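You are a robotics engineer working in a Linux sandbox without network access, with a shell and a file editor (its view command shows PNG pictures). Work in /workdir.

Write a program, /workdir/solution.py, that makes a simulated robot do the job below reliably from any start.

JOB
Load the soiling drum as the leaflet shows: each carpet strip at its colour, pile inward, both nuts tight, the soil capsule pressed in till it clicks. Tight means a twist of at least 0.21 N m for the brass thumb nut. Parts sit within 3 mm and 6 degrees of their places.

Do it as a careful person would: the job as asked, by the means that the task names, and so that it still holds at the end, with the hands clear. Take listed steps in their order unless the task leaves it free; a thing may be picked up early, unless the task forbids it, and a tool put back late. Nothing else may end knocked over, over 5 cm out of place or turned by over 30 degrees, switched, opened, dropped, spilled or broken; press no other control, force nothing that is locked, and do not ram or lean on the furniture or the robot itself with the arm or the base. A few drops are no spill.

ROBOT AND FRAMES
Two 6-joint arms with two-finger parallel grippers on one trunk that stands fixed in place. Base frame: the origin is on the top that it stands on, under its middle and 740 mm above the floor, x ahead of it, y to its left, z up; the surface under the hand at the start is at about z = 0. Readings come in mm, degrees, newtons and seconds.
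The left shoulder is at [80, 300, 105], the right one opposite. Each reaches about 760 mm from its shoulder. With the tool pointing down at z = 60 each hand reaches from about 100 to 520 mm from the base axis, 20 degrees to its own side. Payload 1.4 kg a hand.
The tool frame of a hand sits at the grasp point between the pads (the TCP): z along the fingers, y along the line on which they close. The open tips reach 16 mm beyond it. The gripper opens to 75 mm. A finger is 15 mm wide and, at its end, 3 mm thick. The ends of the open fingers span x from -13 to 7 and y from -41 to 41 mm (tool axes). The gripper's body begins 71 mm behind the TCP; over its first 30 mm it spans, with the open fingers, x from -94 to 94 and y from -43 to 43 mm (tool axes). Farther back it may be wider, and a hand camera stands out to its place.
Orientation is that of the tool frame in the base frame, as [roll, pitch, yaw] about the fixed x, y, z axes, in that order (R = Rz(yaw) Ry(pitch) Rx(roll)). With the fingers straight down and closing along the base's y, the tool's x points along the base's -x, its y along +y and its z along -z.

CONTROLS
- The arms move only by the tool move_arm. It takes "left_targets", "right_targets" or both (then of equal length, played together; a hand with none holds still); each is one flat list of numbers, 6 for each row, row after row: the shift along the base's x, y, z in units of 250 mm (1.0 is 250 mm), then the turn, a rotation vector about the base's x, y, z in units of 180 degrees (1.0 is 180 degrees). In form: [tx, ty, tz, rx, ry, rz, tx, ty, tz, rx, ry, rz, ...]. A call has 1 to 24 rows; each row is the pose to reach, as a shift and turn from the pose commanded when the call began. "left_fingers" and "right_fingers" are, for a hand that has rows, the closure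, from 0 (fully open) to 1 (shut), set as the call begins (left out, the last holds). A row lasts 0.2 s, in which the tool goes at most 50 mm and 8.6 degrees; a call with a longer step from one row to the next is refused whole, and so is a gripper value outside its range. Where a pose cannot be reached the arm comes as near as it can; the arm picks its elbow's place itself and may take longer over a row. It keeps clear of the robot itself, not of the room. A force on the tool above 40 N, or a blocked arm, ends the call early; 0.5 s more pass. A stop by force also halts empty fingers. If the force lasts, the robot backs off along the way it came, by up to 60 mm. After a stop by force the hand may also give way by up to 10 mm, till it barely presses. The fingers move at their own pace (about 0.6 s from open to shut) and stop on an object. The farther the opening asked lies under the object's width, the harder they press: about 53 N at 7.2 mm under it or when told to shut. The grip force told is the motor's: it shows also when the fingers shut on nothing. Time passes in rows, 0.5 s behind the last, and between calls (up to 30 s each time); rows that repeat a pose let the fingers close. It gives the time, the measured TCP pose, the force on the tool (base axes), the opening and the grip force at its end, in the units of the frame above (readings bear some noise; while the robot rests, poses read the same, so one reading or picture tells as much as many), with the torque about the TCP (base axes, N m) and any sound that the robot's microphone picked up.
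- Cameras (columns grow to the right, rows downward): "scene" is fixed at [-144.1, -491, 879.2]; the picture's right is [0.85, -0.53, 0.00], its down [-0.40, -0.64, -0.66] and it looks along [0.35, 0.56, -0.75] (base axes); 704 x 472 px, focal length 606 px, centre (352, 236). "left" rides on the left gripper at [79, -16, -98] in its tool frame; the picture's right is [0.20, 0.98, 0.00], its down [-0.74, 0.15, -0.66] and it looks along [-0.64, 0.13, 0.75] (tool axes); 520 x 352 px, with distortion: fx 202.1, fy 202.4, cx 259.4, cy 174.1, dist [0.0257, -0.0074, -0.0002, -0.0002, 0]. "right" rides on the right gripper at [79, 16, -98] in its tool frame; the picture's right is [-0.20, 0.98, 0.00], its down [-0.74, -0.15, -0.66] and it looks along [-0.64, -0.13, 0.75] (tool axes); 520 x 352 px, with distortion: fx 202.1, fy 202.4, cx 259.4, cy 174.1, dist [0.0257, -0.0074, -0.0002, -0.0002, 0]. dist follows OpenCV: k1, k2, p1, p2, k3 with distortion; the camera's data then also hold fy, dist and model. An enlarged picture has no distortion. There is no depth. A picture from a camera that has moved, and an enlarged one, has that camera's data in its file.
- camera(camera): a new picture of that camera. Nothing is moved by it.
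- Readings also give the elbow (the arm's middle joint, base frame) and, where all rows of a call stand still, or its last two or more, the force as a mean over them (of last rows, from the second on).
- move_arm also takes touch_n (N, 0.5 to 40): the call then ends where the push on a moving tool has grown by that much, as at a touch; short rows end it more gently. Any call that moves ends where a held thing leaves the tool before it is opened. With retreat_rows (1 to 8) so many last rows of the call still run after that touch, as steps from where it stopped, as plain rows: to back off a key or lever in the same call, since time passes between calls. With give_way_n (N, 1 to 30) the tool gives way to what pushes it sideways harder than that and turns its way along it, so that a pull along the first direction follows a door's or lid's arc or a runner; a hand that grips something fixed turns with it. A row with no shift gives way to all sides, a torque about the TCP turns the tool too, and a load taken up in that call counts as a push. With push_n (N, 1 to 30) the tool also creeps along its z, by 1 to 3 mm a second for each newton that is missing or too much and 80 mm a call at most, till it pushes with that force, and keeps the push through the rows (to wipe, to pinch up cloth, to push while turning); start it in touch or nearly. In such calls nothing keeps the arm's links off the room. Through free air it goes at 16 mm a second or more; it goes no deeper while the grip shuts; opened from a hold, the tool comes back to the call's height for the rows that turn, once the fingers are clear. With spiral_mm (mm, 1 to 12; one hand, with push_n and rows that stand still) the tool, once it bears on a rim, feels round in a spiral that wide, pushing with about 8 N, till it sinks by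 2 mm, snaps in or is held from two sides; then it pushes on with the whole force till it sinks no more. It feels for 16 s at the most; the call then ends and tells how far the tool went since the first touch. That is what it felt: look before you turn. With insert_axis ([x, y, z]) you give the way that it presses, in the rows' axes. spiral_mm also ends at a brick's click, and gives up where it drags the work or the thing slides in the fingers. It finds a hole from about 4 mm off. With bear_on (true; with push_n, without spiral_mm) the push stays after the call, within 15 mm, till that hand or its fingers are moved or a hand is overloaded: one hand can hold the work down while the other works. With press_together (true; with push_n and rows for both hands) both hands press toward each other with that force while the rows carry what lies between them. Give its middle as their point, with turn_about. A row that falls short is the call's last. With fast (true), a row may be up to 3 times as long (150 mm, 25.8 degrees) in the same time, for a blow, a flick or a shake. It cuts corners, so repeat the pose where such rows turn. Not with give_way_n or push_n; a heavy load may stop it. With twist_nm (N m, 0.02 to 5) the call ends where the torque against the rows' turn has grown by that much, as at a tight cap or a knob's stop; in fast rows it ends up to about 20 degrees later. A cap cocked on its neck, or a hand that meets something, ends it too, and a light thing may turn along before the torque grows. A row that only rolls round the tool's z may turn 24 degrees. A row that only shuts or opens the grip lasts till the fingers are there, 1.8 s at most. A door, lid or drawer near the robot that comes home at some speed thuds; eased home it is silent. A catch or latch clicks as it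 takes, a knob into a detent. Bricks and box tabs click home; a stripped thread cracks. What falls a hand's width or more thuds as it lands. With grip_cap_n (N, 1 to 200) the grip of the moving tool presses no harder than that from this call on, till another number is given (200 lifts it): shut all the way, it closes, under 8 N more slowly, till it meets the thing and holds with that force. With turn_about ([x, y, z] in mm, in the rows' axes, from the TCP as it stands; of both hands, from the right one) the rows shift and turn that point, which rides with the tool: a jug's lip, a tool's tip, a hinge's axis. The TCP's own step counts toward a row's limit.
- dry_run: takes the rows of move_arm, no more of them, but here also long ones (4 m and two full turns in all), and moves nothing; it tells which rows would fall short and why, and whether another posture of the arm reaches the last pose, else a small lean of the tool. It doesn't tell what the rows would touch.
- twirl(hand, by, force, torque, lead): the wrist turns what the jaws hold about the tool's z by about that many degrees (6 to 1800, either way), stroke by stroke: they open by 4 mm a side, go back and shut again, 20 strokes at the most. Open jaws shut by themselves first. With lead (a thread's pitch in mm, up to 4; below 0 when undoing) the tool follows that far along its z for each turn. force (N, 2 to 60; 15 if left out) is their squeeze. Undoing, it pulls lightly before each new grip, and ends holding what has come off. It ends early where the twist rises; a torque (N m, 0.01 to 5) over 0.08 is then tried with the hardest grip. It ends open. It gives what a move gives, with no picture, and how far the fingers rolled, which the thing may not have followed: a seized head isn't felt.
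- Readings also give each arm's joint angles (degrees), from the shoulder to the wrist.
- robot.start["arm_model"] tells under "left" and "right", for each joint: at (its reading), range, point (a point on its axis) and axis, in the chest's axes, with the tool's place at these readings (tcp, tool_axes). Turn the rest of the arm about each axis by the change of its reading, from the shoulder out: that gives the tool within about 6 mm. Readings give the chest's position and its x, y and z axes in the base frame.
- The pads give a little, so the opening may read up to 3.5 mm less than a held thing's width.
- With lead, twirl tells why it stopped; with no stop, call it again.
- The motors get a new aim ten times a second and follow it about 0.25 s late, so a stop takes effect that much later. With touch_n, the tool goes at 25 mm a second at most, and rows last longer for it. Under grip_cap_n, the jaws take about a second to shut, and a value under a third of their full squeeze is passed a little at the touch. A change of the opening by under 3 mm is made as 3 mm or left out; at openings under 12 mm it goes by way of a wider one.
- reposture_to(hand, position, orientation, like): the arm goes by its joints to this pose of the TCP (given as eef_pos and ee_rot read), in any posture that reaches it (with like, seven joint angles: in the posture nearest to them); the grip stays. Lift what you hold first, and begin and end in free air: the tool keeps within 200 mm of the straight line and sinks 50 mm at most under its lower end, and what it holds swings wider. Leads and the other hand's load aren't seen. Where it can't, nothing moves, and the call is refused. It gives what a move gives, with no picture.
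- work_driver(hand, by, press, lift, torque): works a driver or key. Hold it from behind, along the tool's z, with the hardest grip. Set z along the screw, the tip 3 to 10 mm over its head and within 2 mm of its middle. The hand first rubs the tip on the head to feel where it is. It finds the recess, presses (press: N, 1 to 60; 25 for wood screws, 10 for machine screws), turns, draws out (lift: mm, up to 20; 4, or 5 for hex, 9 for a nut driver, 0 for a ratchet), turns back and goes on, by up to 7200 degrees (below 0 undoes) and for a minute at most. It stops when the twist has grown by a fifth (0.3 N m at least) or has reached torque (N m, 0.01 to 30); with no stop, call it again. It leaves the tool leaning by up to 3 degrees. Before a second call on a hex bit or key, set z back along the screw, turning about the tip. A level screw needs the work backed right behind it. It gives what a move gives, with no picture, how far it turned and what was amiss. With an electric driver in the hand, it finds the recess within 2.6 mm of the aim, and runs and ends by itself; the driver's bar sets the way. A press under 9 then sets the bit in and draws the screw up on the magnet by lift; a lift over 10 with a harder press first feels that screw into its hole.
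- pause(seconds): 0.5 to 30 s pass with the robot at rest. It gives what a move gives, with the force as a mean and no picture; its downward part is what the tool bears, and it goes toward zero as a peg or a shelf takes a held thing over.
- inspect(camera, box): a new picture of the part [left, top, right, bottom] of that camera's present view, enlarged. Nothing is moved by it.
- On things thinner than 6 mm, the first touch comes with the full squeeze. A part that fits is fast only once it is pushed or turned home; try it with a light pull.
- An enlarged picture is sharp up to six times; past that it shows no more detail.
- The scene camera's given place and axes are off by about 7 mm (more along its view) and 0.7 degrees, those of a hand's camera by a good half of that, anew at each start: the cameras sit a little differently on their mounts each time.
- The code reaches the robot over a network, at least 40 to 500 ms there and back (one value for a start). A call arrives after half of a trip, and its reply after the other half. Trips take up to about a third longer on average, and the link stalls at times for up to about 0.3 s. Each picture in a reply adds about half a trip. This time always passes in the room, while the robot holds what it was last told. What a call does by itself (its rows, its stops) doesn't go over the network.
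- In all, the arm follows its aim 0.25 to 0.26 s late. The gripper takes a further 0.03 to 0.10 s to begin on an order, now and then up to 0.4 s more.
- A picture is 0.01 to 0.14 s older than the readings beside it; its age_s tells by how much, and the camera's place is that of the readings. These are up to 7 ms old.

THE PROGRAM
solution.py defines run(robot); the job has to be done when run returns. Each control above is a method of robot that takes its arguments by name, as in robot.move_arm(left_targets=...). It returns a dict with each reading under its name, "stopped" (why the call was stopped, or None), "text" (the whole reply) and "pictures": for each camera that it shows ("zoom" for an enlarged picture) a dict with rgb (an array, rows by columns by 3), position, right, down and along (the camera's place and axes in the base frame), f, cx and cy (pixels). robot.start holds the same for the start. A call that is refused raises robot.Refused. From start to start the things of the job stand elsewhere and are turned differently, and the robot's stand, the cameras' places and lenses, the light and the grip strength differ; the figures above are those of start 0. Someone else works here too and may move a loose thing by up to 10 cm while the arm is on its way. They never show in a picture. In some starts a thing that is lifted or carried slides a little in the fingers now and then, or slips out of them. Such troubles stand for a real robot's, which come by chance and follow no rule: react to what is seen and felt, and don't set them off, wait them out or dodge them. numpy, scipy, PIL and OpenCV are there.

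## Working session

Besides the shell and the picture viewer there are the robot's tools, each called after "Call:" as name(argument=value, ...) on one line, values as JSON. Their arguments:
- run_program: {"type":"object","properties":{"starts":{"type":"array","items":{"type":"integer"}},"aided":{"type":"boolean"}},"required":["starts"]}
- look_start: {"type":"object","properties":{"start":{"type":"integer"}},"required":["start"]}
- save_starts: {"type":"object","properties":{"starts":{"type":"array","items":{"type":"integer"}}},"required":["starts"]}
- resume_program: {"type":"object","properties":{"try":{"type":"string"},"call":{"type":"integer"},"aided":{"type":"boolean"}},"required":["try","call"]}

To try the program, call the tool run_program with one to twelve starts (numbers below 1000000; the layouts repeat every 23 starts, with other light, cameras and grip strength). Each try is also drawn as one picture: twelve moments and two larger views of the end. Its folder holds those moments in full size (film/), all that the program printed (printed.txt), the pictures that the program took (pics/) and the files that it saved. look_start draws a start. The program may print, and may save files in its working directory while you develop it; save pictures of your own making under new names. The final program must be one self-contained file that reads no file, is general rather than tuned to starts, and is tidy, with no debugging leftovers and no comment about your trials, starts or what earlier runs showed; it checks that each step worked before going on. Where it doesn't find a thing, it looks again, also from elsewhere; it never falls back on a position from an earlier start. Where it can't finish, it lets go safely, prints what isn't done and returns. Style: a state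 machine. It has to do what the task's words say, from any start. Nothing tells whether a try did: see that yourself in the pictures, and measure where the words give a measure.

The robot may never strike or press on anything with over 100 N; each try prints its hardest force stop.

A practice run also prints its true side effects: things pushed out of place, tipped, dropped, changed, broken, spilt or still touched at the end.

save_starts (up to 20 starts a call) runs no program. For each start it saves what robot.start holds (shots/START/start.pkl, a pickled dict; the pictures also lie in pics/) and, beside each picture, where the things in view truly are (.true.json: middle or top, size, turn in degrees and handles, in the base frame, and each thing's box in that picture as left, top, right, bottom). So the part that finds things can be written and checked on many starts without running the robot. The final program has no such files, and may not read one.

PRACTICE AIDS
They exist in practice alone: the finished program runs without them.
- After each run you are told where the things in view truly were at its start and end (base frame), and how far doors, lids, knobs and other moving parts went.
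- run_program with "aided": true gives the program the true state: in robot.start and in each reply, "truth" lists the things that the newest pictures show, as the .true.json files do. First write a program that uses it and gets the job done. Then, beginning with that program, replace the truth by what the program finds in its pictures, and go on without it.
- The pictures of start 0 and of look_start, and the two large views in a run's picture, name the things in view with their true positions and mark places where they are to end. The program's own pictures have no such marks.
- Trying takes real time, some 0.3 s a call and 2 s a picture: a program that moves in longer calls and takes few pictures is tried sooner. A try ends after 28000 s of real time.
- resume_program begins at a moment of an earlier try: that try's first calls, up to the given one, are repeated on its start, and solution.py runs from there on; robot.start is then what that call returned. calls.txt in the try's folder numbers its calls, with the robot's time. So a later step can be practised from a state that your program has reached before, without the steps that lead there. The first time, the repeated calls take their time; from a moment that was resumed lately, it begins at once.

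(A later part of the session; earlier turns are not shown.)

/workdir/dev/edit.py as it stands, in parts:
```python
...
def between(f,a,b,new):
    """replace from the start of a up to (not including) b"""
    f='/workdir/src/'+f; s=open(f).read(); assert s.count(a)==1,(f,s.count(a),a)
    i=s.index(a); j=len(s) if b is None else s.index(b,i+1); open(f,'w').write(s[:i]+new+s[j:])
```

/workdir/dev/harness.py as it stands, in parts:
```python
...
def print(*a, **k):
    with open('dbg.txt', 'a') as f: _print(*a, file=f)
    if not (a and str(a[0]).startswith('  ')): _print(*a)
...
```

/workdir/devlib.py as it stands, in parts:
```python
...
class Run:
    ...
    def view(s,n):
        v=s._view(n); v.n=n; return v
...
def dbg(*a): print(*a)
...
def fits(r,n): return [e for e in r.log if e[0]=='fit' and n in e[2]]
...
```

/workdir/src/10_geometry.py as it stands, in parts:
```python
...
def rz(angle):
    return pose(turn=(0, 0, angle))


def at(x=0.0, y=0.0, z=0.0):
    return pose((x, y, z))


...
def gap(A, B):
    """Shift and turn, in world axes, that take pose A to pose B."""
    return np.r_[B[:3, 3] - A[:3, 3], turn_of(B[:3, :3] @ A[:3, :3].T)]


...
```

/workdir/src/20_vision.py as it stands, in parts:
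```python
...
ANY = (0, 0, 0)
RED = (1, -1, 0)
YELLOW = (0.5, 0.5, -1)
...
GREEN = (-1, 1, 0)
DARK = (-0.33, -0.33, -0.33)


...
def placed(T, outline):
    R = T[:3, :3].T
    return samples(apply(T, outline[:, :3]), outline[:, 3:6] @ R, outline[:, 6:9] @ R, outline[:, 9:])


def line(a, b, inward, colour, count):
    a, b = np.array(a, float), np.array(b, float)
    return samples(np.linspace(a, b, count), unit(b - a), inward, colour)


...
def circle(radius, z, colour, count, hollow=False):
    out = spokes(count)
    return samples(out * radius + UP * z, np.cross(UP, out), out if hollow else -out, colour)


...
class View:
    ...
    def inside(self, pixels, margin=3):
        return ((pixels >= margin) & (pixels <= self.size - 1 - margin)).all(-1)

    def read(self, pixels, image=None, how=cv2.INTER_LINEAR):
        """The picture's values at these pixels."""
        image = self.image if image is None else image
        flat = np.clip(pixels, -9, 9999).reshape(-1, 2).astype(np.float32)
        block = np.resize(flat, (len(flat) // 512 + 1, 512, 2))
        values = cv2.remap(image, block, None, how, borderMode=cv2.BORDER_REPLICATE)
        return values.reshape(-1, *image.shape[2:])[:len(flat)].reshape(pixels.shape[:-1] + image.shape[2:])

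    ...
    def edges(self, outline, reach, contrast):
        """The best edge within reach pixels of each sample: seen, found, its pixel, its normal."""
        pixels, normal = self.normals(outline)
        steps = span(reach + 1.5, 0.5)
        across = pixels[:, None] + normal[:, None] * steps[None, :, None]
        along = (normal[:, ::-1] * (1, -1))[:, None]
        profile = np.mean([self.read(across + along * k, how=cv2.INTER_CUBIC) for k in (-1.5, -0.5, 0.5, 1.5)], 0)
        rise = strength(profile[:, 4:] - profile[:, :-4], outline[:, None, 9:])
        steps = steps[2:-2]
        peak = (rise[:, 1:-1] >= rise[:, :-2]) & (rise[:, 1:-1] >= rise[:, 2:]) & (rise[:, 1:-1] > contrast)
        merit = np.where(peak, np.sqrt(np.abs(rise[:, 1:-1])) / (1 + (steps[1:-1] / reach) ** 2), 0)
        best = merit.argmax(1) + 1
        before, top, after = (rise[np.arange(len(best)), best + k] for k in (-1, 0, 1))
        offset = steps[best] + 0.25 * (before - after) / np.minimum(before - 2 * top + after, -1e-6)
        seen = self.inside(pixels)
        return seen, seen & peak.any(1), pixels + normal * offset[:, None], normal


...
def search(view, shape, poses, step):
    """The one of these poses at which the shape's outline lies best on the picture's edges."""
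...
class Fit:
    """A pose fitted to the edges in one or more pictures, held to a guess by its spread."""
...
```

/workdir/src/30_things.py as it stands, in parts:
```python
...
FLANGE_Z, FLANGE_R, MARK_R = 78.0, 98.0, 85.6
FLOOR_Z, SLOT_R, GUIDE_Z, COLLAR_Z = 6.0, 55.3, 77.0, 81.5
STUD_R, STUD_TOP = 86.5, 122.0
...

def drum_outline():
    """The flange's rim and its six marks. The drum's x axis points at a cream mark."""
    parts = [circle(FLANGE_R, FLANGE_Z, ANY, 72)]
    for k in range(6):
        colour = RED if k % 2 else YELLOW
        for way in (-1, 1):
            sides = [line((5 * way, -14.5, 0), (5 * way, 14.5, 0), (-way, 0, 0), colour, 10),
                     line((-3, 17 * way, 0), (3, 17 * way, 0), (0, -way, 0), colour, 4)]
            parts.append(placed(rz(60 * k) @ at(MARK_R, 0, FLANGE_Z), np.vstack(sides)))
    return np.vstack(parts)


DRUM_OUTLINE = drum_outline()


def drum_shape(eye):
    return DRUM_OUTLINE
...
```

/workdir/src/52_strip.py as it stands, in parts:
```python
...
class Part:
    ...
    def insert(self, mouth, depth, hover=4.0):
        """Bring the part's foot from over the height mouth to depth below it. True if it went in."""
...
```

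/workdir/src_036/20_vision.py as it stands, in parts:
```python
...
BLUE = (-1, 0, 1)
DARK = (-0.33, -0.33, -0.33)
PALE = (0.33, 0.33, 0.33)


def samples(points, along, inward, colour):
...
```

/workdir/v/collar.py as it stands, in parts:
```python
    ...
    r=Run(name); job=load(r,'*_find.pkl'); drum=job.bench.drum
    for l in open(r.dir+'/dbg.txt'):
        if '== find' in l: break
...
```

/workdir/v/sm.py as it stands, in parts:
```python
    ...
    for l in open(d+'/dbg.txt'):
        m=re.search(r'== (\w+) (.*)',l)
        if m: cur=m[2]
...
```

View /workdir/v/a.png

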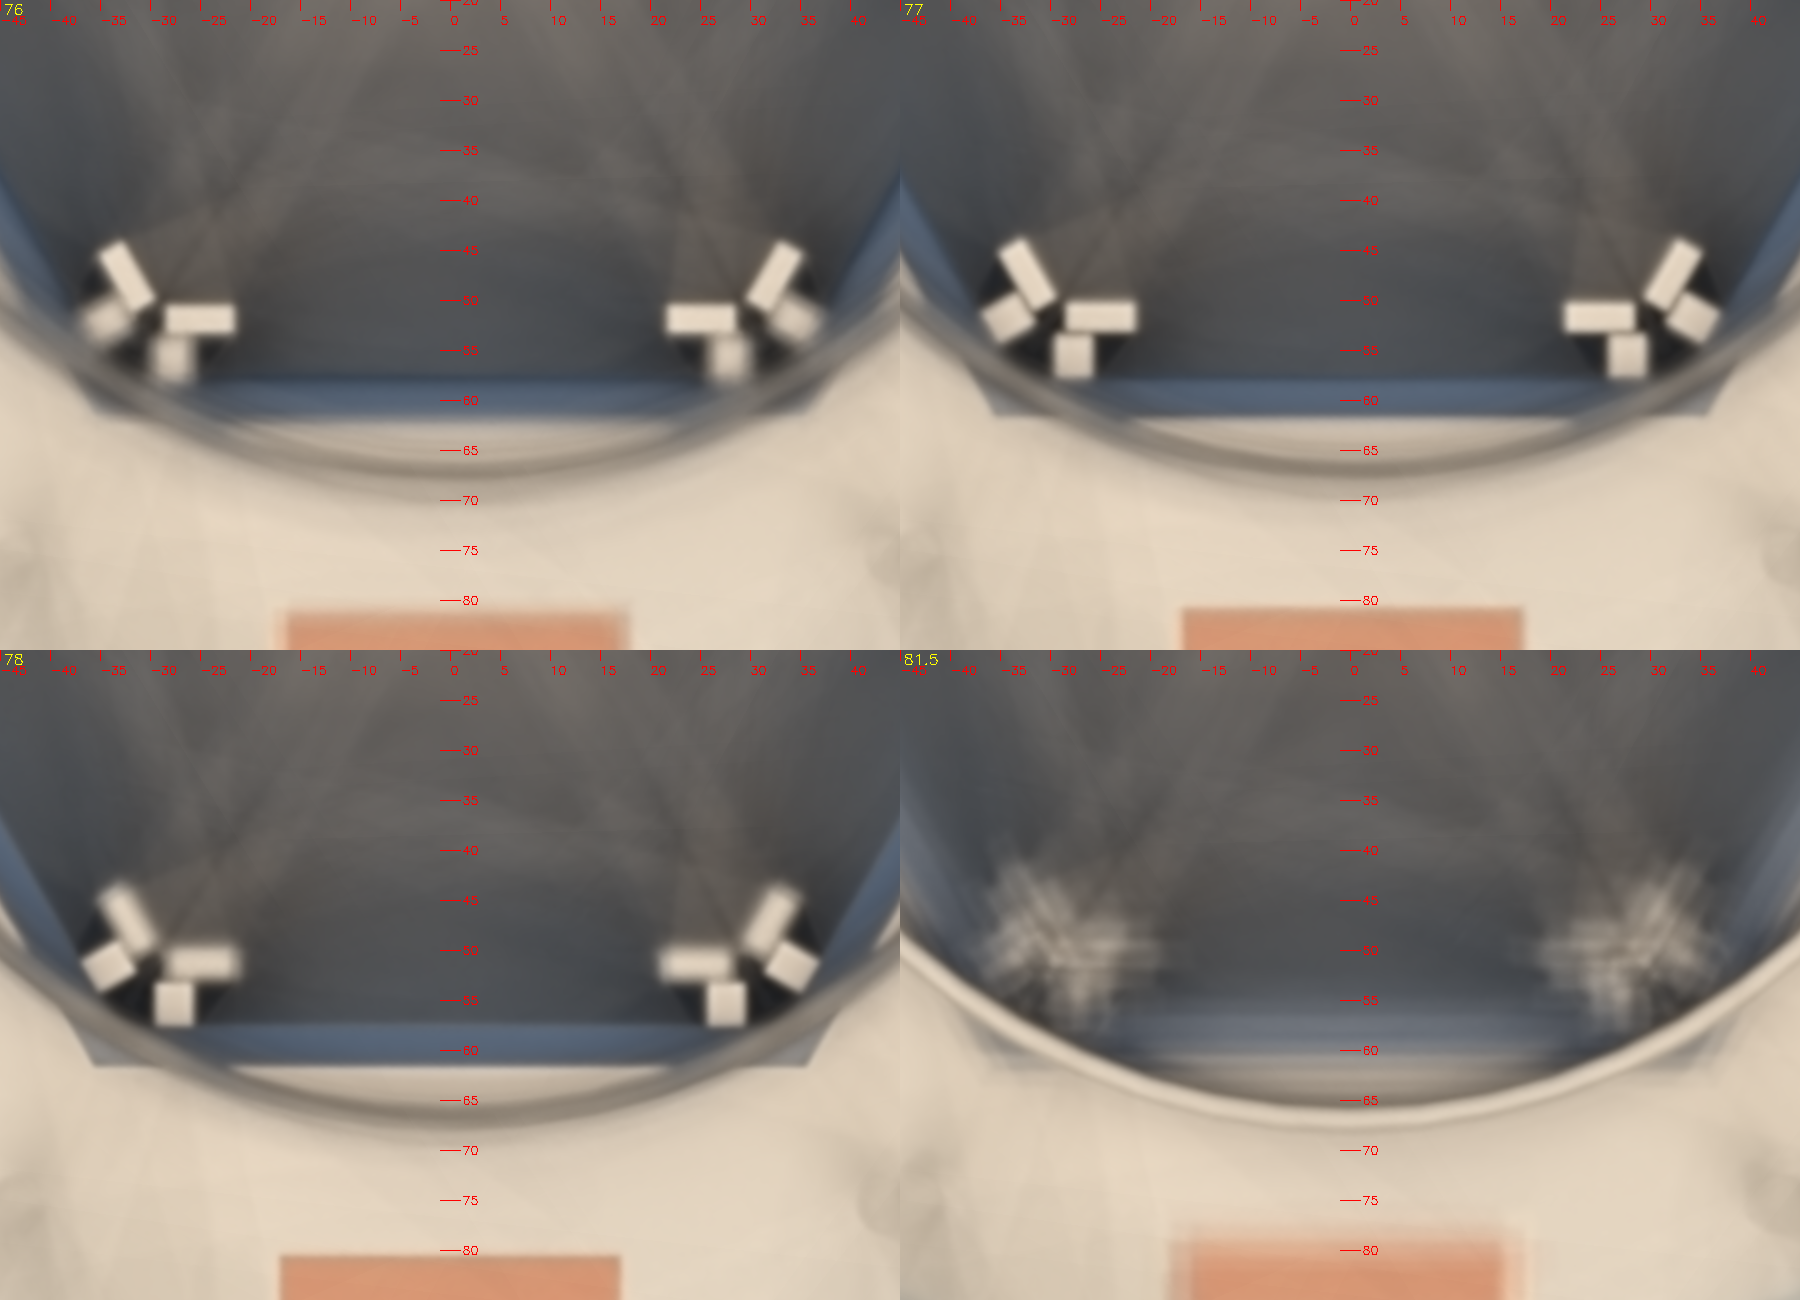

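```bash
cd /workdir && python3 - <<'E'
import sys,re,glob; sys.path.insert(0,'dev'); from edit import *
sub('20_vision.py','DARK = (-0.33, -0.33, -0.33)\n','BLUE = (-0.8, -0.2, 0.4)\nDARK = (-0.33, -0.33, -0.33)\nPALE = (0.33, 0.33, 0.33)\n')
sub('20_vision.py','''        seen = self.inside(pixels)
''','''        seen = self.inside(pixels) & (profile.min((1, 2)) < GLARE)
''')
sub('20_vision.py','PALE = (0.33, 0.33, 0.33)\n','PALE = (0.33, 0.33, 0.33)\nGLARE = 245\n')
between('30_things.py','def drum_outline():','DRUM_OUTLINE = drum','''def drum_outline():
    """The flange's rim and marks, the collar, the walls' and guides' tops. The x axis points at a cream mark."""
    parts = [circle(FLANGE_R, FLANGE_Z, ANY, 72), circle(COLLAR_R, COLLAR_Z, PALE, 48, hollow=True)]
    for k in range(6):
        colour = RED if k % 2 else YELLOW
        edges = [line((61.6, -15, 0), (61.6, 15, 0), (-1, 0, 0), BLUE, 6)]
        for way in (-1, 1):
            edges += [line((MARK_R + 5 * way, -14.5, 0), (MARK_R + 5 * way, 14.5, 0), (-way, 0, 0), colour, 10),
                      line((MARK_R - 3, 17 * way, 0), (MARK_R + 3, 17 * way, 0), (0, -way, 0), colour, 4),
                      line((50.2, 23 * way, -1.5), (50.2, 26.5 * way, -1.5), (1, 0, 0), PALE, 2),
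                      line((54.5, 29.6 * way, 0), (56.3, 29.6 * way, 0), (0, -way, 0), PALE, 2)]
        parts.append(placed(rz(60 * k) @ at(z=FLANGE_Z), np.vstack(edges)))
    return np.vstack(parts)


''')
sub('30_things.py','FLOOR_Z, SLOT_R, GUIDE_Z, COLLAR_Z = 6.0, 55.3, 77.0, 81.5','FLOOR_Z, SLOT_R, GUIDE_Z, COLLAR_R, COLLAR_Z = 6.0, 55.3, 77.0, 65.7, 81.5')
E
cat > v/dm.py <<'E'
from devlib import *
import re
data=[]
for d in sorted(glob.glob('runs/037_*')):
    r=Run(d[5:]); cur='survey'
    for l in open(d+'/dbg.txt'):
        m=re.search(r'== (\w+) (.*)',l)
        if m: cur=m[1]+' '+m[2]
        if cur=='place seal ring': break
        m=re.search(r'\[(\d+) \d+s\] drum (\w+)',l)
        if m:
            n=int(m[1]); f=[e for e in fits(r,n) if e[2]==[n]][0]; data.append((r.view(n),f,cur,m[2]))
G={}
for v,f,cur,side in data:
    fit=Fit([(v,drum_shape)],f[3],(20,20,20,4,4,4),(6,3,1.5,.8,.5))
    d=gap(f[4]@at(z=78),fit.T@at(z=78))
    G.setdefault(re.sub(r' (cream|red) strip \d',' strip',cur)+side,[]).append(np.r_[d,f[5],fit.hits,f[6],fit.share])
for k,a in G.items():
    a=np.array(a); print(k,len(a),'\n  mean',a.mean(0),'\n  max',abs(a[:,:6]).max(0),'min',a[:,6:].min(0))
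E
python3 -c "exec(open('v/dm.py').read())"
```

```text
survey left 60 
  mean [ -0.03  -0.     0.06   0.01   0.02  -0.01 181.88 286.87   0.94   0.91] 
  max [0.64 0.63 4.   0.44 2.07 0.36] min [122.   133.     0.78   0.62]
survey right 48 
  mean [ -0.01  -0.01  -0.03   0.01  -0.    -0.   200.56 307.85   0.91   0.88] 
  max [0.07 0.06 0.18 0.13 0.09 0.18] min [169.   270.     0.81   0.73]
place stripleft 72 
  mean [ -0.04  -0.     0.01   0.01  -0.03   0.01 151.18 224.86   0.89   0.79] 
  max [0.25 0.12 0.21 0.25 0.13 0.18] min [140.   191.     0.78   0.7 ]
check stripleft 72 
  mean [ -0.03  -0.    -0.01   0.01  -0.02   0.01 172.58 254.9    0.91   0.82] 
  max [0.19 0.07 0.12 0.13 0.08 0.12] min [144.   213.     0.86   0.75]
place tumblerleft 28 
  mean [ -0.04  -0.02  -0.01   0.04  -0.01   0.03 130.89 169.18   0.65   0.52] 
  max [0.22 0.17 0.08 0.17 0.12 0.2 ] min [ 99.   129.     0.49   0.37]
check tumblerleft 12 
  mean [ -0.05  -0.03   0.04   0.05  -0.05   0.03 147.83 214.5    0.92   0.81] 
  max [0.12 0.2  0.06 0.23 0.14 0.1 ] min [138.   194.     0.86   0.75]
place tumblerright 18 
  mean [ -0.01  -0.01  -0.     0.01  -0.01   0.01 111.28 151.67   0.53   0.45] 
  max [0.05 0.06 0.04 0.06 0.04 0.04] min [ 88.   120.     0.41   0.35]
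```

Call:
save_starts(starts=[164,165,300,301,302,303,304,305,306,307,308,309,310,311,312,313,314,315,316,317])

```text
shots/164: start.pkl, pics/000_scene.true.json, pics/000_right.true.json, pics/000_left.true.json
shots/165: start.pkl, pics/000_scene.true.json, pics/000_right.true.json, pics/000_left.true.json
shots/300: start.pkl, pics/000_scene.true.json, pics/000_right.true.json, pics/000_left.true.json
shots/301: start.pkl, pics/000_scene.true.json, pics/000_right.true.json, pics/000_left.true.json
shots/302: start.pkl, pics/000_scene.true.json, pics/000_right.true.json, pics/000_left.true.json
shots/303: start.pkl, pics/000_scene.true.json, pics/000_right.true.json, pics/000_left.true.json
shots/304: start.pkl, pics/000_scene.true.json, pics/000_right.true.json, pics/000_left.true.json
shots/305: start.pkl, pics/000_scene.true.json, pics/000_right.true.json, pics/000_left.true.json
shots/306: start.pkl, pics/000_scene.true.json, pics/000_right.true.json, pics/000_left.true.json
shots/307: start.pkl, pics/000_scene.true.json, pics/000_right.true.json, pics/000_left.true.json
shots/308: start.pkl, pics/000_scene.true.json, pics/000_right.true.json, pics/000_left.true.json
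shots/309: start.pkl, pics/000_scene.true.json, pics/000_right.true.json, pics/000_left.true.json
shots/310: start.pkl, pics/000_scene.true.json, pics/000_right.true.json, pics/000_left.true.json
shots/311: start.pkl, pics/000_scene.true.json, pics/000_right.true.json, pics/000_left.true.json
shots/312: start.pkl, pics/000_scene.true.json, pics/000_right.true.json, pics/000_left.true.json
shots/313: start.pkl, pics/000_scene.true.json, pics/000_right.true.json, pics/000_left.true.json
shots/314: start.pkl, pics/000_scene.true.json, pics/000_right.true.json, pics/000_left.true.json
shots/315: start.pkl, pics/000_scene.true.json, pics/000_right.true.json, pics/000_left.true.json
shots/316: start.pkl, pics/000_scene.true.json, pics/000_right.true.json, pics/000_left.true.json
shots/317: start.pkl, pics/000_scene.true.json, pics/000_right.true.json, pics/000_left.true.json
```

```bash
cd /workdir; ls; wc -l src/*.py; cat src/10_geometry.py src/20_vision.py
```

```text
build.py
cams5.pkl
dev
devlib.py
drumfit.py
final_038.py
kin.py
lib0.py
m1.py
m2.py
m3.py
m4.py
m5.py
pics
runs
shots
solution.py
src
src_027
src_036
start0
t1.py
t10.py
t11.py
t12.py
t13.py
t2.py
t3.py
t4.py
t5.py
t6.py
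t7.py
t8.py
t9.py
tools_montage.py
v
vis0.py
  104 src/10_geometry.py
  211 src/20_vision.py
  270 src/30_things.py
  356 src/40_arm.py
  155 src/50_bench.py
  185 src/52_strip.py
  428 src/54_loose.py
  260 src/56_fasten.py
  113 src/60_job.py
 2082 total
"""Loads the soiling drum in the leaflet's order: strips, tumbler, seal ring, lid, nuts, capsule.

The hand cameras find each thing by fitting its outline to the picture. The drum serves as the mark
that corrects the arms' readings. The class Job at the end is the state machine.
"""
import contextlib
import copy
import re

import cv2
import numpy as np
from scipy.optimize import least_squares
from scipy.spatial.transform import Rotation

# Lengths are in mm, angles in degrees, poses are 4 x 4 matrices.
# The world frame is the base frame, pinned to the drum once that has been found.

inv = np.linalg.inv
norm = np.linalg.norm
UP = np.array([0.0, 0.0, 1.0])


class Trouble(Exception):
    """A step did not work as planned."""


# ---------------------------------------------------------------- geometry

def pose(shift=(0, 0, 0), turn=(0, 0, 0)):
    """The pose with this origin and this rotation vector."""
    T = np.eye(4)
    T[:3, :3] = cv2.Rodrigues(np.radians(np.asarray(turn, float)))[0]
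    T[:3, 3] = shift
    return T


def ry(angle):
    return pose(turn=(0, angle, 0))


def rz(angle):
    return pose(turn=(0, 0, angle))


def at(x=0.0, y=0.0, z=0.0):
    return pose((x, y, z))


def turn_of(R):
    return Rotation.from_matrix(R[:3, :3]).as_rotvec(degrees=True)


def gap(A, B):
    """Shift and turn, in world axes, that take pose A to pose B."""
    return np.r_[B[:3, 3] - A[:3, 3], turn_of(B[:3, :3] @ A[:3, :3].T)]


def nudged(T, step):
    """T shifted, and turned about its own origin, in world axes."""
    out = pose(turn=step[3:]) @ T
    out[:3, 3] = T[:3, 3] + step[:3]
    return out


def apply(T, points):
    return np.asarray(points, float) @ T[:3, :3].T + T[:3, 3]


def unit(v):
    v = np.asarray(v, float)
    return v / (norm(v, axis=-1, keepdims=True) + 1e-12)


def wrap(angle, period=360.0):
    return (angle + period / 2) % period - period / 2


def bearing(v):
    return np.degrees(np.arctan2(v[1], v[0]))


def heading(angle):
    return np.array([np.cos(np.radians(angle)), np.sin(np.radians(angle)), 0.0])


def tilt_of(T):
    return np.degrees(np.arccos(np.clip(abs(T[2, 2]), 0, 1)))


def upright(T):
    """T with its z axis set straight up."""
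    return pose(T[:3, 3]) @ rz(bearing(T[:3, 0]))


def grid(*axes):
    return np.stack(np.meshgrid(*axes, indexing="ij"), -1).reshape(-1, len(axes))


def span(half, step):
    n = int(np.ceil(half / step))
    return np.arange(-n, n + 1) * float(step)


FINGERS_DOWN = ry(180)
# ---------------------------------------------------------------- pictures and outlines
# An outline is an array of edge samples in a thing's own frame. Each row holds a point, the
# edge's direction, a direction to its inner side, and the colour that grows toward that side.

ANY = (0, 0, 0)
RED = (1, -1, 0)
YELLOW = (0.5, 0.5, -1)
WARM = (1, 0, -1)
TAN = (0.15, 0, -0.85)
GREEN = (-1, 1, 0)
BLUE = (-0.8, -0.2, 0.4)
DARK = (-0.33, -0.33, -0.33)
PALE = (0.33, 0.33, 0.33)
GLARE = 245


def samples(points, along, inward, colour):
    return np.hstack(np.broadcast_arrays(*[np.atleast_2d(np.asarray(a, float))
                                           for a in (points, along, inward, colour)]))


def placed(T, outline):
    R = T[:3, :3].T
    return samples(apply(T, outline[:, :3]), outline[:, 3:6] @ R, outline[:, 6:9] @ R, outline[:, 9:])


def line(a, b, inward, colour, count):
    a, b = np.array(a, float), np.array(b, float)
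    return samples(np.linspace(a, b, count), unit(b - a), inward, colour)


def spokes(count):
    return np.array([heading(a) for a in (np.arange(count) + 0.5) * 360 / count])


def circle(radius, z, colour, count, hollow=False):
    out = spokes(count)
    return samples(out * radius + UP * z, np.cross(UP, out), out if hollow else -out, colour)


def cylinder(eye, radius, bottom, top, colour, count, hollow=False, sides=0):
    """The silhouette of an upright cylinder, or of a bore, from an eye above it."""
    out = spokes(count)
    facing = (out @ eye > radius) != hollow
    rim = circle(radius, top, colour, count, hollow)
    rim[facing, 2] = bottom
    parts = [rim]
    if sides and norm(eye[:2]) > 2 * radius:
        for way in (-1, 1):
            n = heading(bearing(eye) + way * np.degrees(np.arccos(radius / norm(eye[:2]))))
            parts.append(line(n * radius + UP * (bottom + 2), n * radius + UP * (top - 2), -n, colour, sides))
    return np.vstack(parts)


def ball(eye, middle, radius, colour, count):
    ray = unit(eye - middle)
    a = unit(np.cross(ray, (0.1, 1, 0)))
    out = spokes(count)[:, :2] @ np.array([a, np.cross(ray, a)])
    sine = radius / norm(eye - middle)
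    return samples(middle + radius * (out * np.sqrt(1 - sine ** 2) + ray * sine), np.cross(ray, out), -out, colour)


class View:
    """A picture with the pose of its camera."""

    def __init__(self, picture, T=None):
        self.image = picture["rgb"].astype(np.float32)
        self.size = np.array(self.image.shape[1::-1])
        self.f = np.array([picture["f"], picture.get("fy", picture["f"])])
        self.centre = np.array([picture["cx"], picture["cy"]]) - 0.5
        self.dist = np.array(picture.get("dist", np.zeros(5)), float)
        if T is None:
            axes = np.array([picture["right"], picture["down"], picture["along"]]).T
            T = pose(picture["position"], turn_of(axes))
        self.T = T

    @property
    def eye(self):
        return self.T[:3, 3]

    def tints(self, shade=0.0):
        """The same view with only this share of its light and shade."""
        view = copy.copy(self)
        smooth = cv2.GaussianBlur(self.image, (0, 0), 0.8)
        view.image = shade * self.image + (1 - shade) * 300 * smooth / (smooth.sum(-1, keepdims=True) + 30)
        return view

    def project(self, points):
        local = (np.asarray(points, float) - self.eye) @ self.T[:3, :3]
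        xy = local[..., :2] / np.maximum(local[..., 2:], 1.0)
        r2 = np.minimum((xy ** 2).sum(-1, keepdims=True), 3.5)
        return xy * (1 + self.dist[0] * r2 + self.dist[1] * r2 ** 2) * self.f + self.centre

    def rays(self, pixels):
        xy = (np.atleast_2d(pixels) - self.centre) / self.f
        r2 = (xy ** 2).sum(-1, keepdims=True)
        xy = xy / (1 + self.dist[0] * r2 + self.dist[1] * r2 ** 2)
        return np.c_[xy, np.ones(len(xy))] @ self.T[:3, :3].T

    def on_level(self, pixels, z):
        """Where the rays through these pixels meet the height z."""
        rays = self.rays(pixels)
        return self.eye + rays * ((z - self.eye[2]) / np.minimum(rays[:, 2], -1e-3))[:, None]

    def scale(self, point):
        """Pixels to the millimetre at this point."""
        return self.f[0] / max((np.asarray(point) - self.eye) @ self.T[:3, 2], 1.0)

    def inside(self, pixels, margin=3):
        return ((pixels >= margin) & (pixels <= self.size - 1 - margin)).all(-1)

    def read(self, pixels, image=None, how=cv2.INTER_LINEAR):
        """The picture's values at these pixels."""
        image = self.image if image is None else image
        flat = np.clip(pixels, -9, 9999).reshape(-1, 2).astype(np.float32)
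        block = np.resize(flat, (len(flat) // 512 + 1, 512, 2))
        values = cv2.remap(image, block, None, how, borderMode=cv2.BORDER_REPLICATE)
        return values.reshape(-1, *image.shape[2:])[:len(flat)].reshape(pixels.shape[:-1] + image.shape[2:])

    def normals(self, outline):
        """Pixels and inward picture normals of an outline in world axes."""
        pixels = self.project(outline[:, :3])
        along = unit(self.project(outline[:, :3] + 0.1 * outline[:, 3:6]) - pixels)
        normal = along[:, ::-1] * (1, -1)
        inward = self.project(outline[:, :3] + 0.1 * outline[:, 6:9]) - pixels
        return pixels, normal * np.where((normal * inward).sum(1) < 0, -1, 1)[:, None]

    def edges(self, outline, reach, contrast):
        """The best edge within reach pixels of each sample: seen, found, its pixel, its normal."""
        pixels, normal = self.normals(outline)
        steps = span(reach + 1.5, 0.5)
        across = pixels[:, None] + normal[:, None] * steps[None, :, None]
        along = (normal[:, ::-1] * (1, -1))[:, None]
        profile = np.mean([self.read(across + along * k, how=cv2.INTER_CUBIC) for k in (-1.5, -0.5, 0.5, 1.5)], 0)
        rise = strength(profile[:, 4:] - profile[:, :-4], outline[:, None, 9:])
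        steps = steps[2:-2]
        peak = (rise[:, 1:-1] >= rise[:, :-2]) & (rise[:, 1:-1] >= rise[:, 2:]) & (rise[:, 1:-1] > contrast)
        merit = np.where(peak, np.sqrt(np.abs(rise[:, 1:-1])) / (1 + (steps[1:-1] / reach) ** 2), 0)
        best = merit.argmax(1) + 1
        before, top, after = (rise[np.arange(len(best)), best + k] for k in (-1, 0, 1))
        offset = steps[best] + 0.25 * (before - after) / np.minimum(before - 2 * top + after, -1e-6)
        seen = self.inside(pixels) & (profile.min((1, 2)) < GLARE)
        return seen, seen & peak.any(1), pixels + normal * offset[:, None], normal


def strength(change, colour):
    return np.where(colour.any(-1), (change * colour).sum(-1), norm(change, axis=-1) * 0.6)


def search(view, shape, poses, step):
    """The one of these poses at which the shape's outline lies best on the picture's edges."""
    poses = np.array(poses)
    middle = poses[len(poses) // 2]
    outline = shape(apply(inv(middle), view.eye))
    blur = max(0.8, 0.5 * step * view.scale(middle[:3, 3]))
    smooth = cv2.GaussianBlur(view.image, (0, 0), blur)
    slope_x = cv2.Sobel(smooth, cv2.CV_32F, 1, 0, scale=blur * 2.5 / 8)
    slope_y = cv2.Sobel(smooth, cv2.CV_32F, 0, 1, scale=blur * 2.5 / 8)
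    scores = []
    for batch in np.array_split(poses, len(poses) // 500 + 1):
        def pixels_of(points):
            return view.project(points @ batch[:, :3, :3].transpose(0, 2, 1) + batch[:, None, :3, 3])
        pixels = pixels_of(outline[:, :3])
        normal = unit(pixels_of(outline[:, :3] + outline[:, 3:6]) - pixels)[..., ::-1] * (1, -1)
        inward = pixels_of(outline[:, :3] + 0.1 * outline[:, 6:9]) - pixels
        normal *= np.sign((normal * inward).sum(-1, keepdims=True))
        change = view.read(pixels, slope_x) * normal[..., :1] + view.read(pixels, slope_y) * normal[..., 1:]
        scores.append((np.tanh(strength(change, outline[:, 9:]) / 30) * view.inside(pixels)).mean(1))
    return poses[np.concatenate(scores).argmax()]


def around(T, step, x=0, y=0, z=0, yaws=(0,), rolls=(0,), pitches=(0,)):
    """Poses on a grid round T, in its own axes."""
    steps = grid(span(x, step), span(y, step), span(z, step), rolls, pitches, yaws)
    poses = np.tile(np.eye(4), (len(steps), 1, 1))
    poses[:, :3, :3] = Rotation.from_euler("xyz", steps[:, 3:], degrees=True).as_matrix()
    poses[:, :3, 3] = steps[:, :3]
    return T @ poses


class Fit:
    """A pose fitted to the edges in one or more pictures, held to a guess by its spread."""

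    def __init__(self, sights, guess, spread, reaches=(2.0, 1.0, 0.5), start=None, contrast=8):
        self.T = guess if start is None else start
        firmness = 1 / np.array(spread, float) ** 2
        for reach in reaches:
            matches = [self._match(view, shape, reach, contrast) for view, shape in sights]
            for _ in range(4):
                rows, errors, widths = (np.concatenate(a) for a in zip(*[self._errors(*m[1:]) for m in matches]))
                weights = 1 / (1 + (errors / widths) ** 2) ** 2
                off = inv(guess) @ self.T
                information = (rows.T * weights) @ rows + np.diag(firmness)
                pull = (rows.T * weights) @ errors + firmness * np.r_[off[:3, 3], turn_of(off)]
                step = -np.linalg.solve(information, pull)
                self.T = self.T @ pose(step[:3], step[3:])
        self.hits = int((np.abs(errors) < 1.5 * widths).sum())
        self.share = self.hits / max(sum(m[0] for m in matches), 1)

    def _match(self, view, shape, reach, contrast):
        outline = shape(apply(inv(self.T), view.eye))
        reach = max(1.5, reach * view.scale(apply(self.T, outline[:, :3].mean(0))))
        seen, found, pixels, normals = view.edges(placed(self.T, outline), reach, contrast)
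        return seen.sum(), view, outline[found, :3], pixels[found], normals[found], 0.2 + reach / 4

    def _errors(self, view, points, pixels, normals, width):
        def error(shift):
            return ((view.project(apply(self.T, points + shift)) - pixels) * normals).sum(1)
        errors = error(0)
        slope = np.stack([(error(0.01 * axis) - errors) / 0.01 for axis in np.eye(3)], 1)
        return np.c_[slope, np.radians(np.cross(points, slope))], errors, np.full(len(errors), width)
```

```bash
cd /workdir; cat src/30_things.py
```

```text
# ---------------------------------------------------------------- the parts' shapes

FLANGE_Z, FLANGE_R, MARK_R = 78.0, 98.0, 85.6
FLOOR_Z, SLOT_R, GUIDE_Z, COLLAR_R, COLLAR_Z = 6.0, 55.3, 77.0, 65.7, 81.5
STUD_R, STUD_TOP = 86.5, 122.0
STRIP_LENGTH, RACK_Z = 86.0, 91.0
TUMBLER_Z, CORE_R, BALL_R = 19.3, 16.0, 9.1
BALLS = np.array([UP * TUMBLER_Z + 14.5 * heading(60 * k) + UP * 10.25 * (-1) ** k for k in range(6)])
RING_INNER, RING_OUTER, RING_HEIGHT = 69.5, 79.0, 16.0
LID_R, LID_TOP, KNOB_R, KNOB_TOP = 97.8, 8.5, 18.0, 33.2
LID_Z = FLANGE_Z + RING_HEIGHT
NUT_R, KNURL_Z, NUT_HEIGHT = 14.0, 7.8, 20.0
HEAD_R, HEAD_HEIGHT, SHANK_R, CAPSULE_LENGTH, HOLDER_Z = 13.15, 20.0, 8.9, 60.0, 64.0
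RACK = {colour: [at(x, y, RACK_Z) for x in (46, 0, -46)] for colour, y in (("cream", 90), ("red", 0))}


def finger_shape(opening):
    def shape(eye):
        parts = []
        for way in (-1, 1):
            def point(thickness, z):
                return 6, way * (opening / 2 + thickness), z
            parts += [line(point(3.4, 12), point(7.1, -9), (0, -way, 0), DARK, 14),
                      line(point(8.5, -14), point(12.6, -24), (0, -way, 0), DARK, 8),
                      line(point(1.5, 15.6), point(2.1, 15.6), -UP, DARK, 4)]
        return np.vstack(parts)
    return shape


def drum_outline():
    """The flange's rim and marks, the collar, the walls' and guides' tops. The x axis points at a cream mark."""
    parts = [circle(FLANGE_R, FLANGE_Z, ANY, 72), circle(COLLAR_R, COLLAR_Z, PALE, 48, hollow=True)]
    for k in range(6):
        colour = RED if k % 2 else YELLOW
        edges = [line((61.6, -15, 0), (61.6, 15, 0), (-1, 0, 0), BLUE, 6)]
        for way in (-1, 1):
            edges += [line((MARK_R + 5 * way, -14.5, 0), (MARK_R + 5 * way, 14.5, 0), (-way, 0, 0), colour, 10),
                      line((MARK_R - 3, 17 * way, 0), (MARK_R + 3, 17 * way, 0), (0, -way, 0), colour, 4),
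                      line((50.2, 23 * way, -1.5), (50.2, 26.5 * way, -1.5), (1, 0, 0), PALE, 2),
                      line((54.5, 29.6 * way, 0), (56.3, 29.6 * way, 0), (0, -way, 0), PALE, 2)]
        parts.append(placed(rz(60 * k) @ at(z=FLANGE_Z), np.vstack(edges)))
    return np.vstack(parts)


DRUM_OUTLINE = drum_outline()


def drum_shape(eye):
    return DRUM_OUTLINE


def ringed_drum_shape(eye):
    """The drum, less what the seal ring hides."""
    points = DRUM_OUTLINE[:, :3]
    shares = np.linspace(0, RING_HEIGHT, 5)[:, None, None] / (eye[2] - FLANGE_Z)
    return DRUM_OUTLINE[norm((points + shares * (eye - points))[..., :2], axis=-1).min(0) > RING_OUTER + 2]


def stud_shape(eye):
    stud = cylinder(eye, 3.0, FLANGE_Z + 6, STUD_TOP - 1, ANY, 8, sides=10)
    return stud[stud[:, 2] > FLANGE_Z + 6]


def stud_tip_shape(eye):
    """What stands out of the lid."""
    stud = cylinder(eye, 2.9, LID_Z + LID_TOP, STUD_TOP - 1.1, ANY, 16, sides=8)
    return np.vstack([stud[stud[:, 2] > LID_Z + LID_TOP], circle(1.95, STUD_TOP, ANY, 12)])


def studs_shape(eye):
    return np.vstack([placed(at(0, y), stud_shape(eye - (0, y, 0))) for y in (-STUD_R, STUD_R)])


def strip_edge_shape(eye):
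    """A strip seen edge on. Its origin is the middle of the backing's top, x points the way the pile faces."""
    near = np.sign(eye[1])
    parts = [line((-1, 25 * near, -STRIP_LENGTH), (1, 25 * near, -STRIP_LENGTH), UP, WARM, 10),
             line((3, 19 * near, 3 - STRIP_LENGTH), (7, 19 * near, 3 - STRIP_LENGTH), UP, WARM, 3),
             line((3, -19.5 * near, -2.5), (7, -19.5 * near, -2.5), -UP, WARM, 4),
             line((-1.5, 23 * near, 0), (-1.5, 9 * near, 0), (1, 0, 0), WARM, 5)]
    for x in (-1.5, 1.5):
        parts.append(line((x, 25 * near, 1 - STRIP_LENGTH), (x, 25 * near, -3), (-x, 0, 0), WARM, 14))
    if eye[0] > 0:
        parts.append(line((-1, -25 * near, 0), (1, -25 * near, 0), -UP, WARM, 6))
    else:
        parts += [line((-1.5, 22 * near, -STRIP_LENGTH), (-1.5, -22 * near, -STRIP_LENGTH), (1, 0, 0), WARM, 8),
                  line((9, 19 * near, 6 - STRIP_LENGTH), (9, 19 * near, -6), (-1, 0, 0), WARM, 8)]
    return np.vstack(parts)


def strip_top_shape(eye):
    parts = []
    for way in (-1, 1):
        parts.append(line((-1, 25 * way, 0), (1, 25 * way, 0), (0, -way, 0), WARM, 4))
    z = 0 if eye[0] > 0 else FLANGE_Z - FLOOR_Z - STRIP_LENGTH
    return np.vstack(parts + [line((-1.5, -20, z), (-1.5, 20, z), (1, 0, 0), WARM, 10)])


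def strip_face_shape(eye):
    """The upper part of a strip, seen from before or behind."""
    far = -1.5 * np.sign(eye[0])
    parts = [line((far, -23, 0), (far, 23, 0), (-far, 0, 0), WARM, 12)]
    for way in (-1, 1):
        x = far if eye[1] * way > 25 else -far
        parts.append(line((x, 25 * way, -2), (x, 25 * way, -30), (0, -way, 0), TAN, 8))
    return np.vstack(parts)


def pile_colour(view, T):
    """The colour of the pile of the strip at T, or None."""
    red, green, blue = np.median(view.read(view.project(apply(T, grid((3, 5, 7), span(16, 2), (-2,))))), 0)
    if red < 1.25 * blue:
        return None
    return "red" if red - green > 1.8 * (green - blue) else "cream"


def rack_outline():
    """The six strips' backings and the red piles. The rack's x axis points the way the piles face."""
    parts = []
    for colour, places in RACK.items():
        for T in places:
            edges = [line((-1.5, -22, 0), (-1.5, 22, 0), -UP, ANY, 6)]
            for way in (-1, 1):
                edges.append(line((0, 25 * way, -3), (0, 25 * way, -36), (0, -way, 0), TAN, 4))
                if colour == "red":
                    edges.append(line((5, 20 * way, -5), (5, 20 * way, -30), (0, -way, 0), RED, 2))
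            parts.append(placed(T, np.vstack(edges)))
    return np.vstack(parts)


RACK_OUTLINE = rack_outline()


def rack_shape(eye):
    return RACK_OUTLINE


def tumbler_shape(eye):
    """The tumbler's balls. It stands on three; its x axis points at one of the upper ones."""
    parts = []
    for middle in BALLS:
        rim = ball(eye, middle, BALL_R, YELLOW, 20)
        rays = unit(rim[:, :3] - eye)
        for other, radius in [(UP * TUMBLER_Z, CORE_R)] + [(b, BALL_R - 0.1) for b in BALLS]:
            covered = norm(np.cross(rays, other - eye), axis=1) < radius
            if radius == CORE_R:
                covered &= norm(rim[:, :3] - eye, axis=1) > norm(other - eye) - 14
            rim, rays = rim[~covered], rays[~covered]
        parts.append(rim)
    return np.vstack(parts)


def ring_rim_shape(eye):
    return cylinder(eye, RING_OUTER, 0.3, RING_HEIGHT - 1, RED, 60)


def ring_shape(eye):
    return np.vstack([ring_rim_shape(eye), cylinder(eye, RING_INNER, 0.3, RING_HEIGHT - 1, RED, 60, hollow=True)])


def knob_shape(eye):
    return cylinder(eye, KNOB_R, LID_TOP, KNOB_TOP, DARK, 36, sides=6)


HOLE_OUTLINE = np.vstack([circle(6.2, LID_TOP, ANY, 20), circle(3.9, LID_TOP, ANY, 12)])


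def holes_shape(eye):
    """The rims of the lid's holes, which lie on its y axis."""
    return np.vstack([placed(at(0, y), HOLE_OUTLINE) for y in (-STUD_R, STUD_R)])


def near_hole_shape(eye):
    return placed(at(0, np.copysign(STUD_R, eye[1])), HOLE_OUTLINE)


def lid_body_shape(eye):
    return np.vstack([knob_shape(eye), circle(LID_R, 1.3, ANY, 60), circle(LID_R, LID_TOP, ANY, 60)])


def lid_shape(eye):
    return np.vstack([lid_body_shape(eye), holes_shape(eye)])


def nut_shape(eye):
    knurl = cylinder(eye, NUT_R, KNURL_Z, NUT_HEIGHT - 0.2, YELLOW, 60)
    return np.vstack([knurl, circle(3.3, NUT_HEIGHT - 0.9, ANY, 16), circle(4.2, NUT_HEIGHT, ANY, 16)])


def head_shape(eye):
    """The capsule's green head. The origin is the middle of its top."""
    return cylinder(eye, HEAD_R, 1.4 - HEAD_HEIGHT, -0.8, GREEN, 48, sides=3)


def capsule_shape(eye):
    shank = cylinder(eye, SHANK_R, 1.5 - CAPSULE_LENGTH, -HEAD_HEIGHT, ANY, 24, sides=10)
    return np.vstack([head_shape(eye), shank[shank[:, 2] < -32]])


# ---------------------------------------------------------------- finding things by colour

HUES = {"red": (-22, 11), "orange": (8, 29), "yellow": (29, 68), "green": (85, 170)}


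def colour_mask(view, name, saturation=0.42, value=45):
    hsv = cv2.cvtColor(cv2.GaussianBlur(view.image, (0, 0), 0.8), cv2.COLOR_RGB2HSV)
    low, high = HUES[name]
    return ((hsv[..., 0] - low) % 360 < high - low) & (hsv[..., 1] > saturation) & (hsv[..., 2] > value)


def dark_mask(view):
    grey = cv2.GaussianBlur(view.image, (0, 0), 0.8).max(-1)
    return grey < 0.55 * np.median(grey[:len(grey) // 2])


def merged(mask, pixels):
    return cv2.morphologyEx(mask.astype(np.uint8), cv2.MORPH_CLOSE, np.ones((pixels, pixels), np.uint8))


def blobs(view, mask, z, least, most):
    """The mask's patches as points at the height z, those with a face between least and most mm2."""
    count, labels, stats, middles = cv2.connectedComponentsWithStats(mask.astype(np.uint8))
    found = []
    for i in range(1, count):
        middle = view.on_level(middles[i], z)[0]
        face = stats[i, cv2.CC_STAT_AREA] / view.scale(middle) ** 2
        if least < face < most and stats[i, cv2.CC_STAT_AREA] > 8 and on_bench(middle):
            found.append(view.on_level(np.argwhere(labels == i)[:, ::-1], z))
    return found


def is_bare(view, point, radius):
    """Whether the view shows nothing but the plain top round this point."""
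    pixels = view.project(point + np.vstack([spokes(36) * r for r in np.arange(2, radius, 4)]))
    detail = cv2.GaussianBlur(view.image, (0, 0), 1.5) - cv2.GaussianBlur(view.image, (0, 0), 5)
    return view.inside(pixels).all() and np.abs(view.read(pixels, detail)).max() < 9


def on_bench(point):
    """Whether a point lies in the part of the top that the arms can work on."""
    return -40 < point[0] < 600 and min(norm(point[:2] - (60, 300)), norm(point[:2] - (60, -300))) < 600


def find_drum(view):
    """Each red patch may be a mark; the drum is where rim and marks then fit."""
    fits = []
    for patch in blobs(view, colour_mask(view, "red"), FLANGE_Z, 90, 600):
        middle = patch.mean(0)
        across = bearing(np.linalg.eigh(np.cov(patch[:, :2].T))[1][:, 0])
        for yaw in (across, across + 180):
            poses = [pose(view.eye + (middle - view.eye) * (1 + further)) @ rz(yaw + turn)
                     @ pose(turn=(roll, pitch, 0)) @ at(MARK_R, 0, -FLANGE_Z)
                     for further, turn, roll, pitch in grid(span(0.18, 0.03), span(12, 3), span(3, 3), span(6, 3))]
            start = search(view, drum_shape, poses, 4.0)
            fits.append(Fit([(view, drum_shape)], start, (20, 20, 20, 3, 3, 5), (6, 4, 3, 1.5, 1)))
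    fits = [fit for fit in fits if fit.share > 0.5 and fit.hits > 100 and tilt_of(fit.T) < 10]
    return max(fits, key=lambda fit: fit.hits).T if fits else None


def find_rack(view):
    """The largest red patch is the row of red strips."""
    patches = blobs(view, colour_mask(view, "red", value=25), RACK_Z - 20, 700, 9000)
    if not patches:
        return None
    middle = max(patches, key=len).mean(0)
    coarse = search(view, rack_shape, around(at(*middle[:2]), 5, 55, 55, 0, span(178, 5)), 5)
    fine = search(view, rack_shape, around(coarse, 2, 10, 6, 8, span(4, 2)), 2)
    fit = Fit([(view, rack_shape)], fine, (10, 10, 5, 1, 1, 3), (4, 3, 2))
    dbg('rack', P6(coarse), P6(fit.T), fit.hits, fit.share)
    return fit.T if fit.share > 0.55 and fit.hits > 50 else None
```

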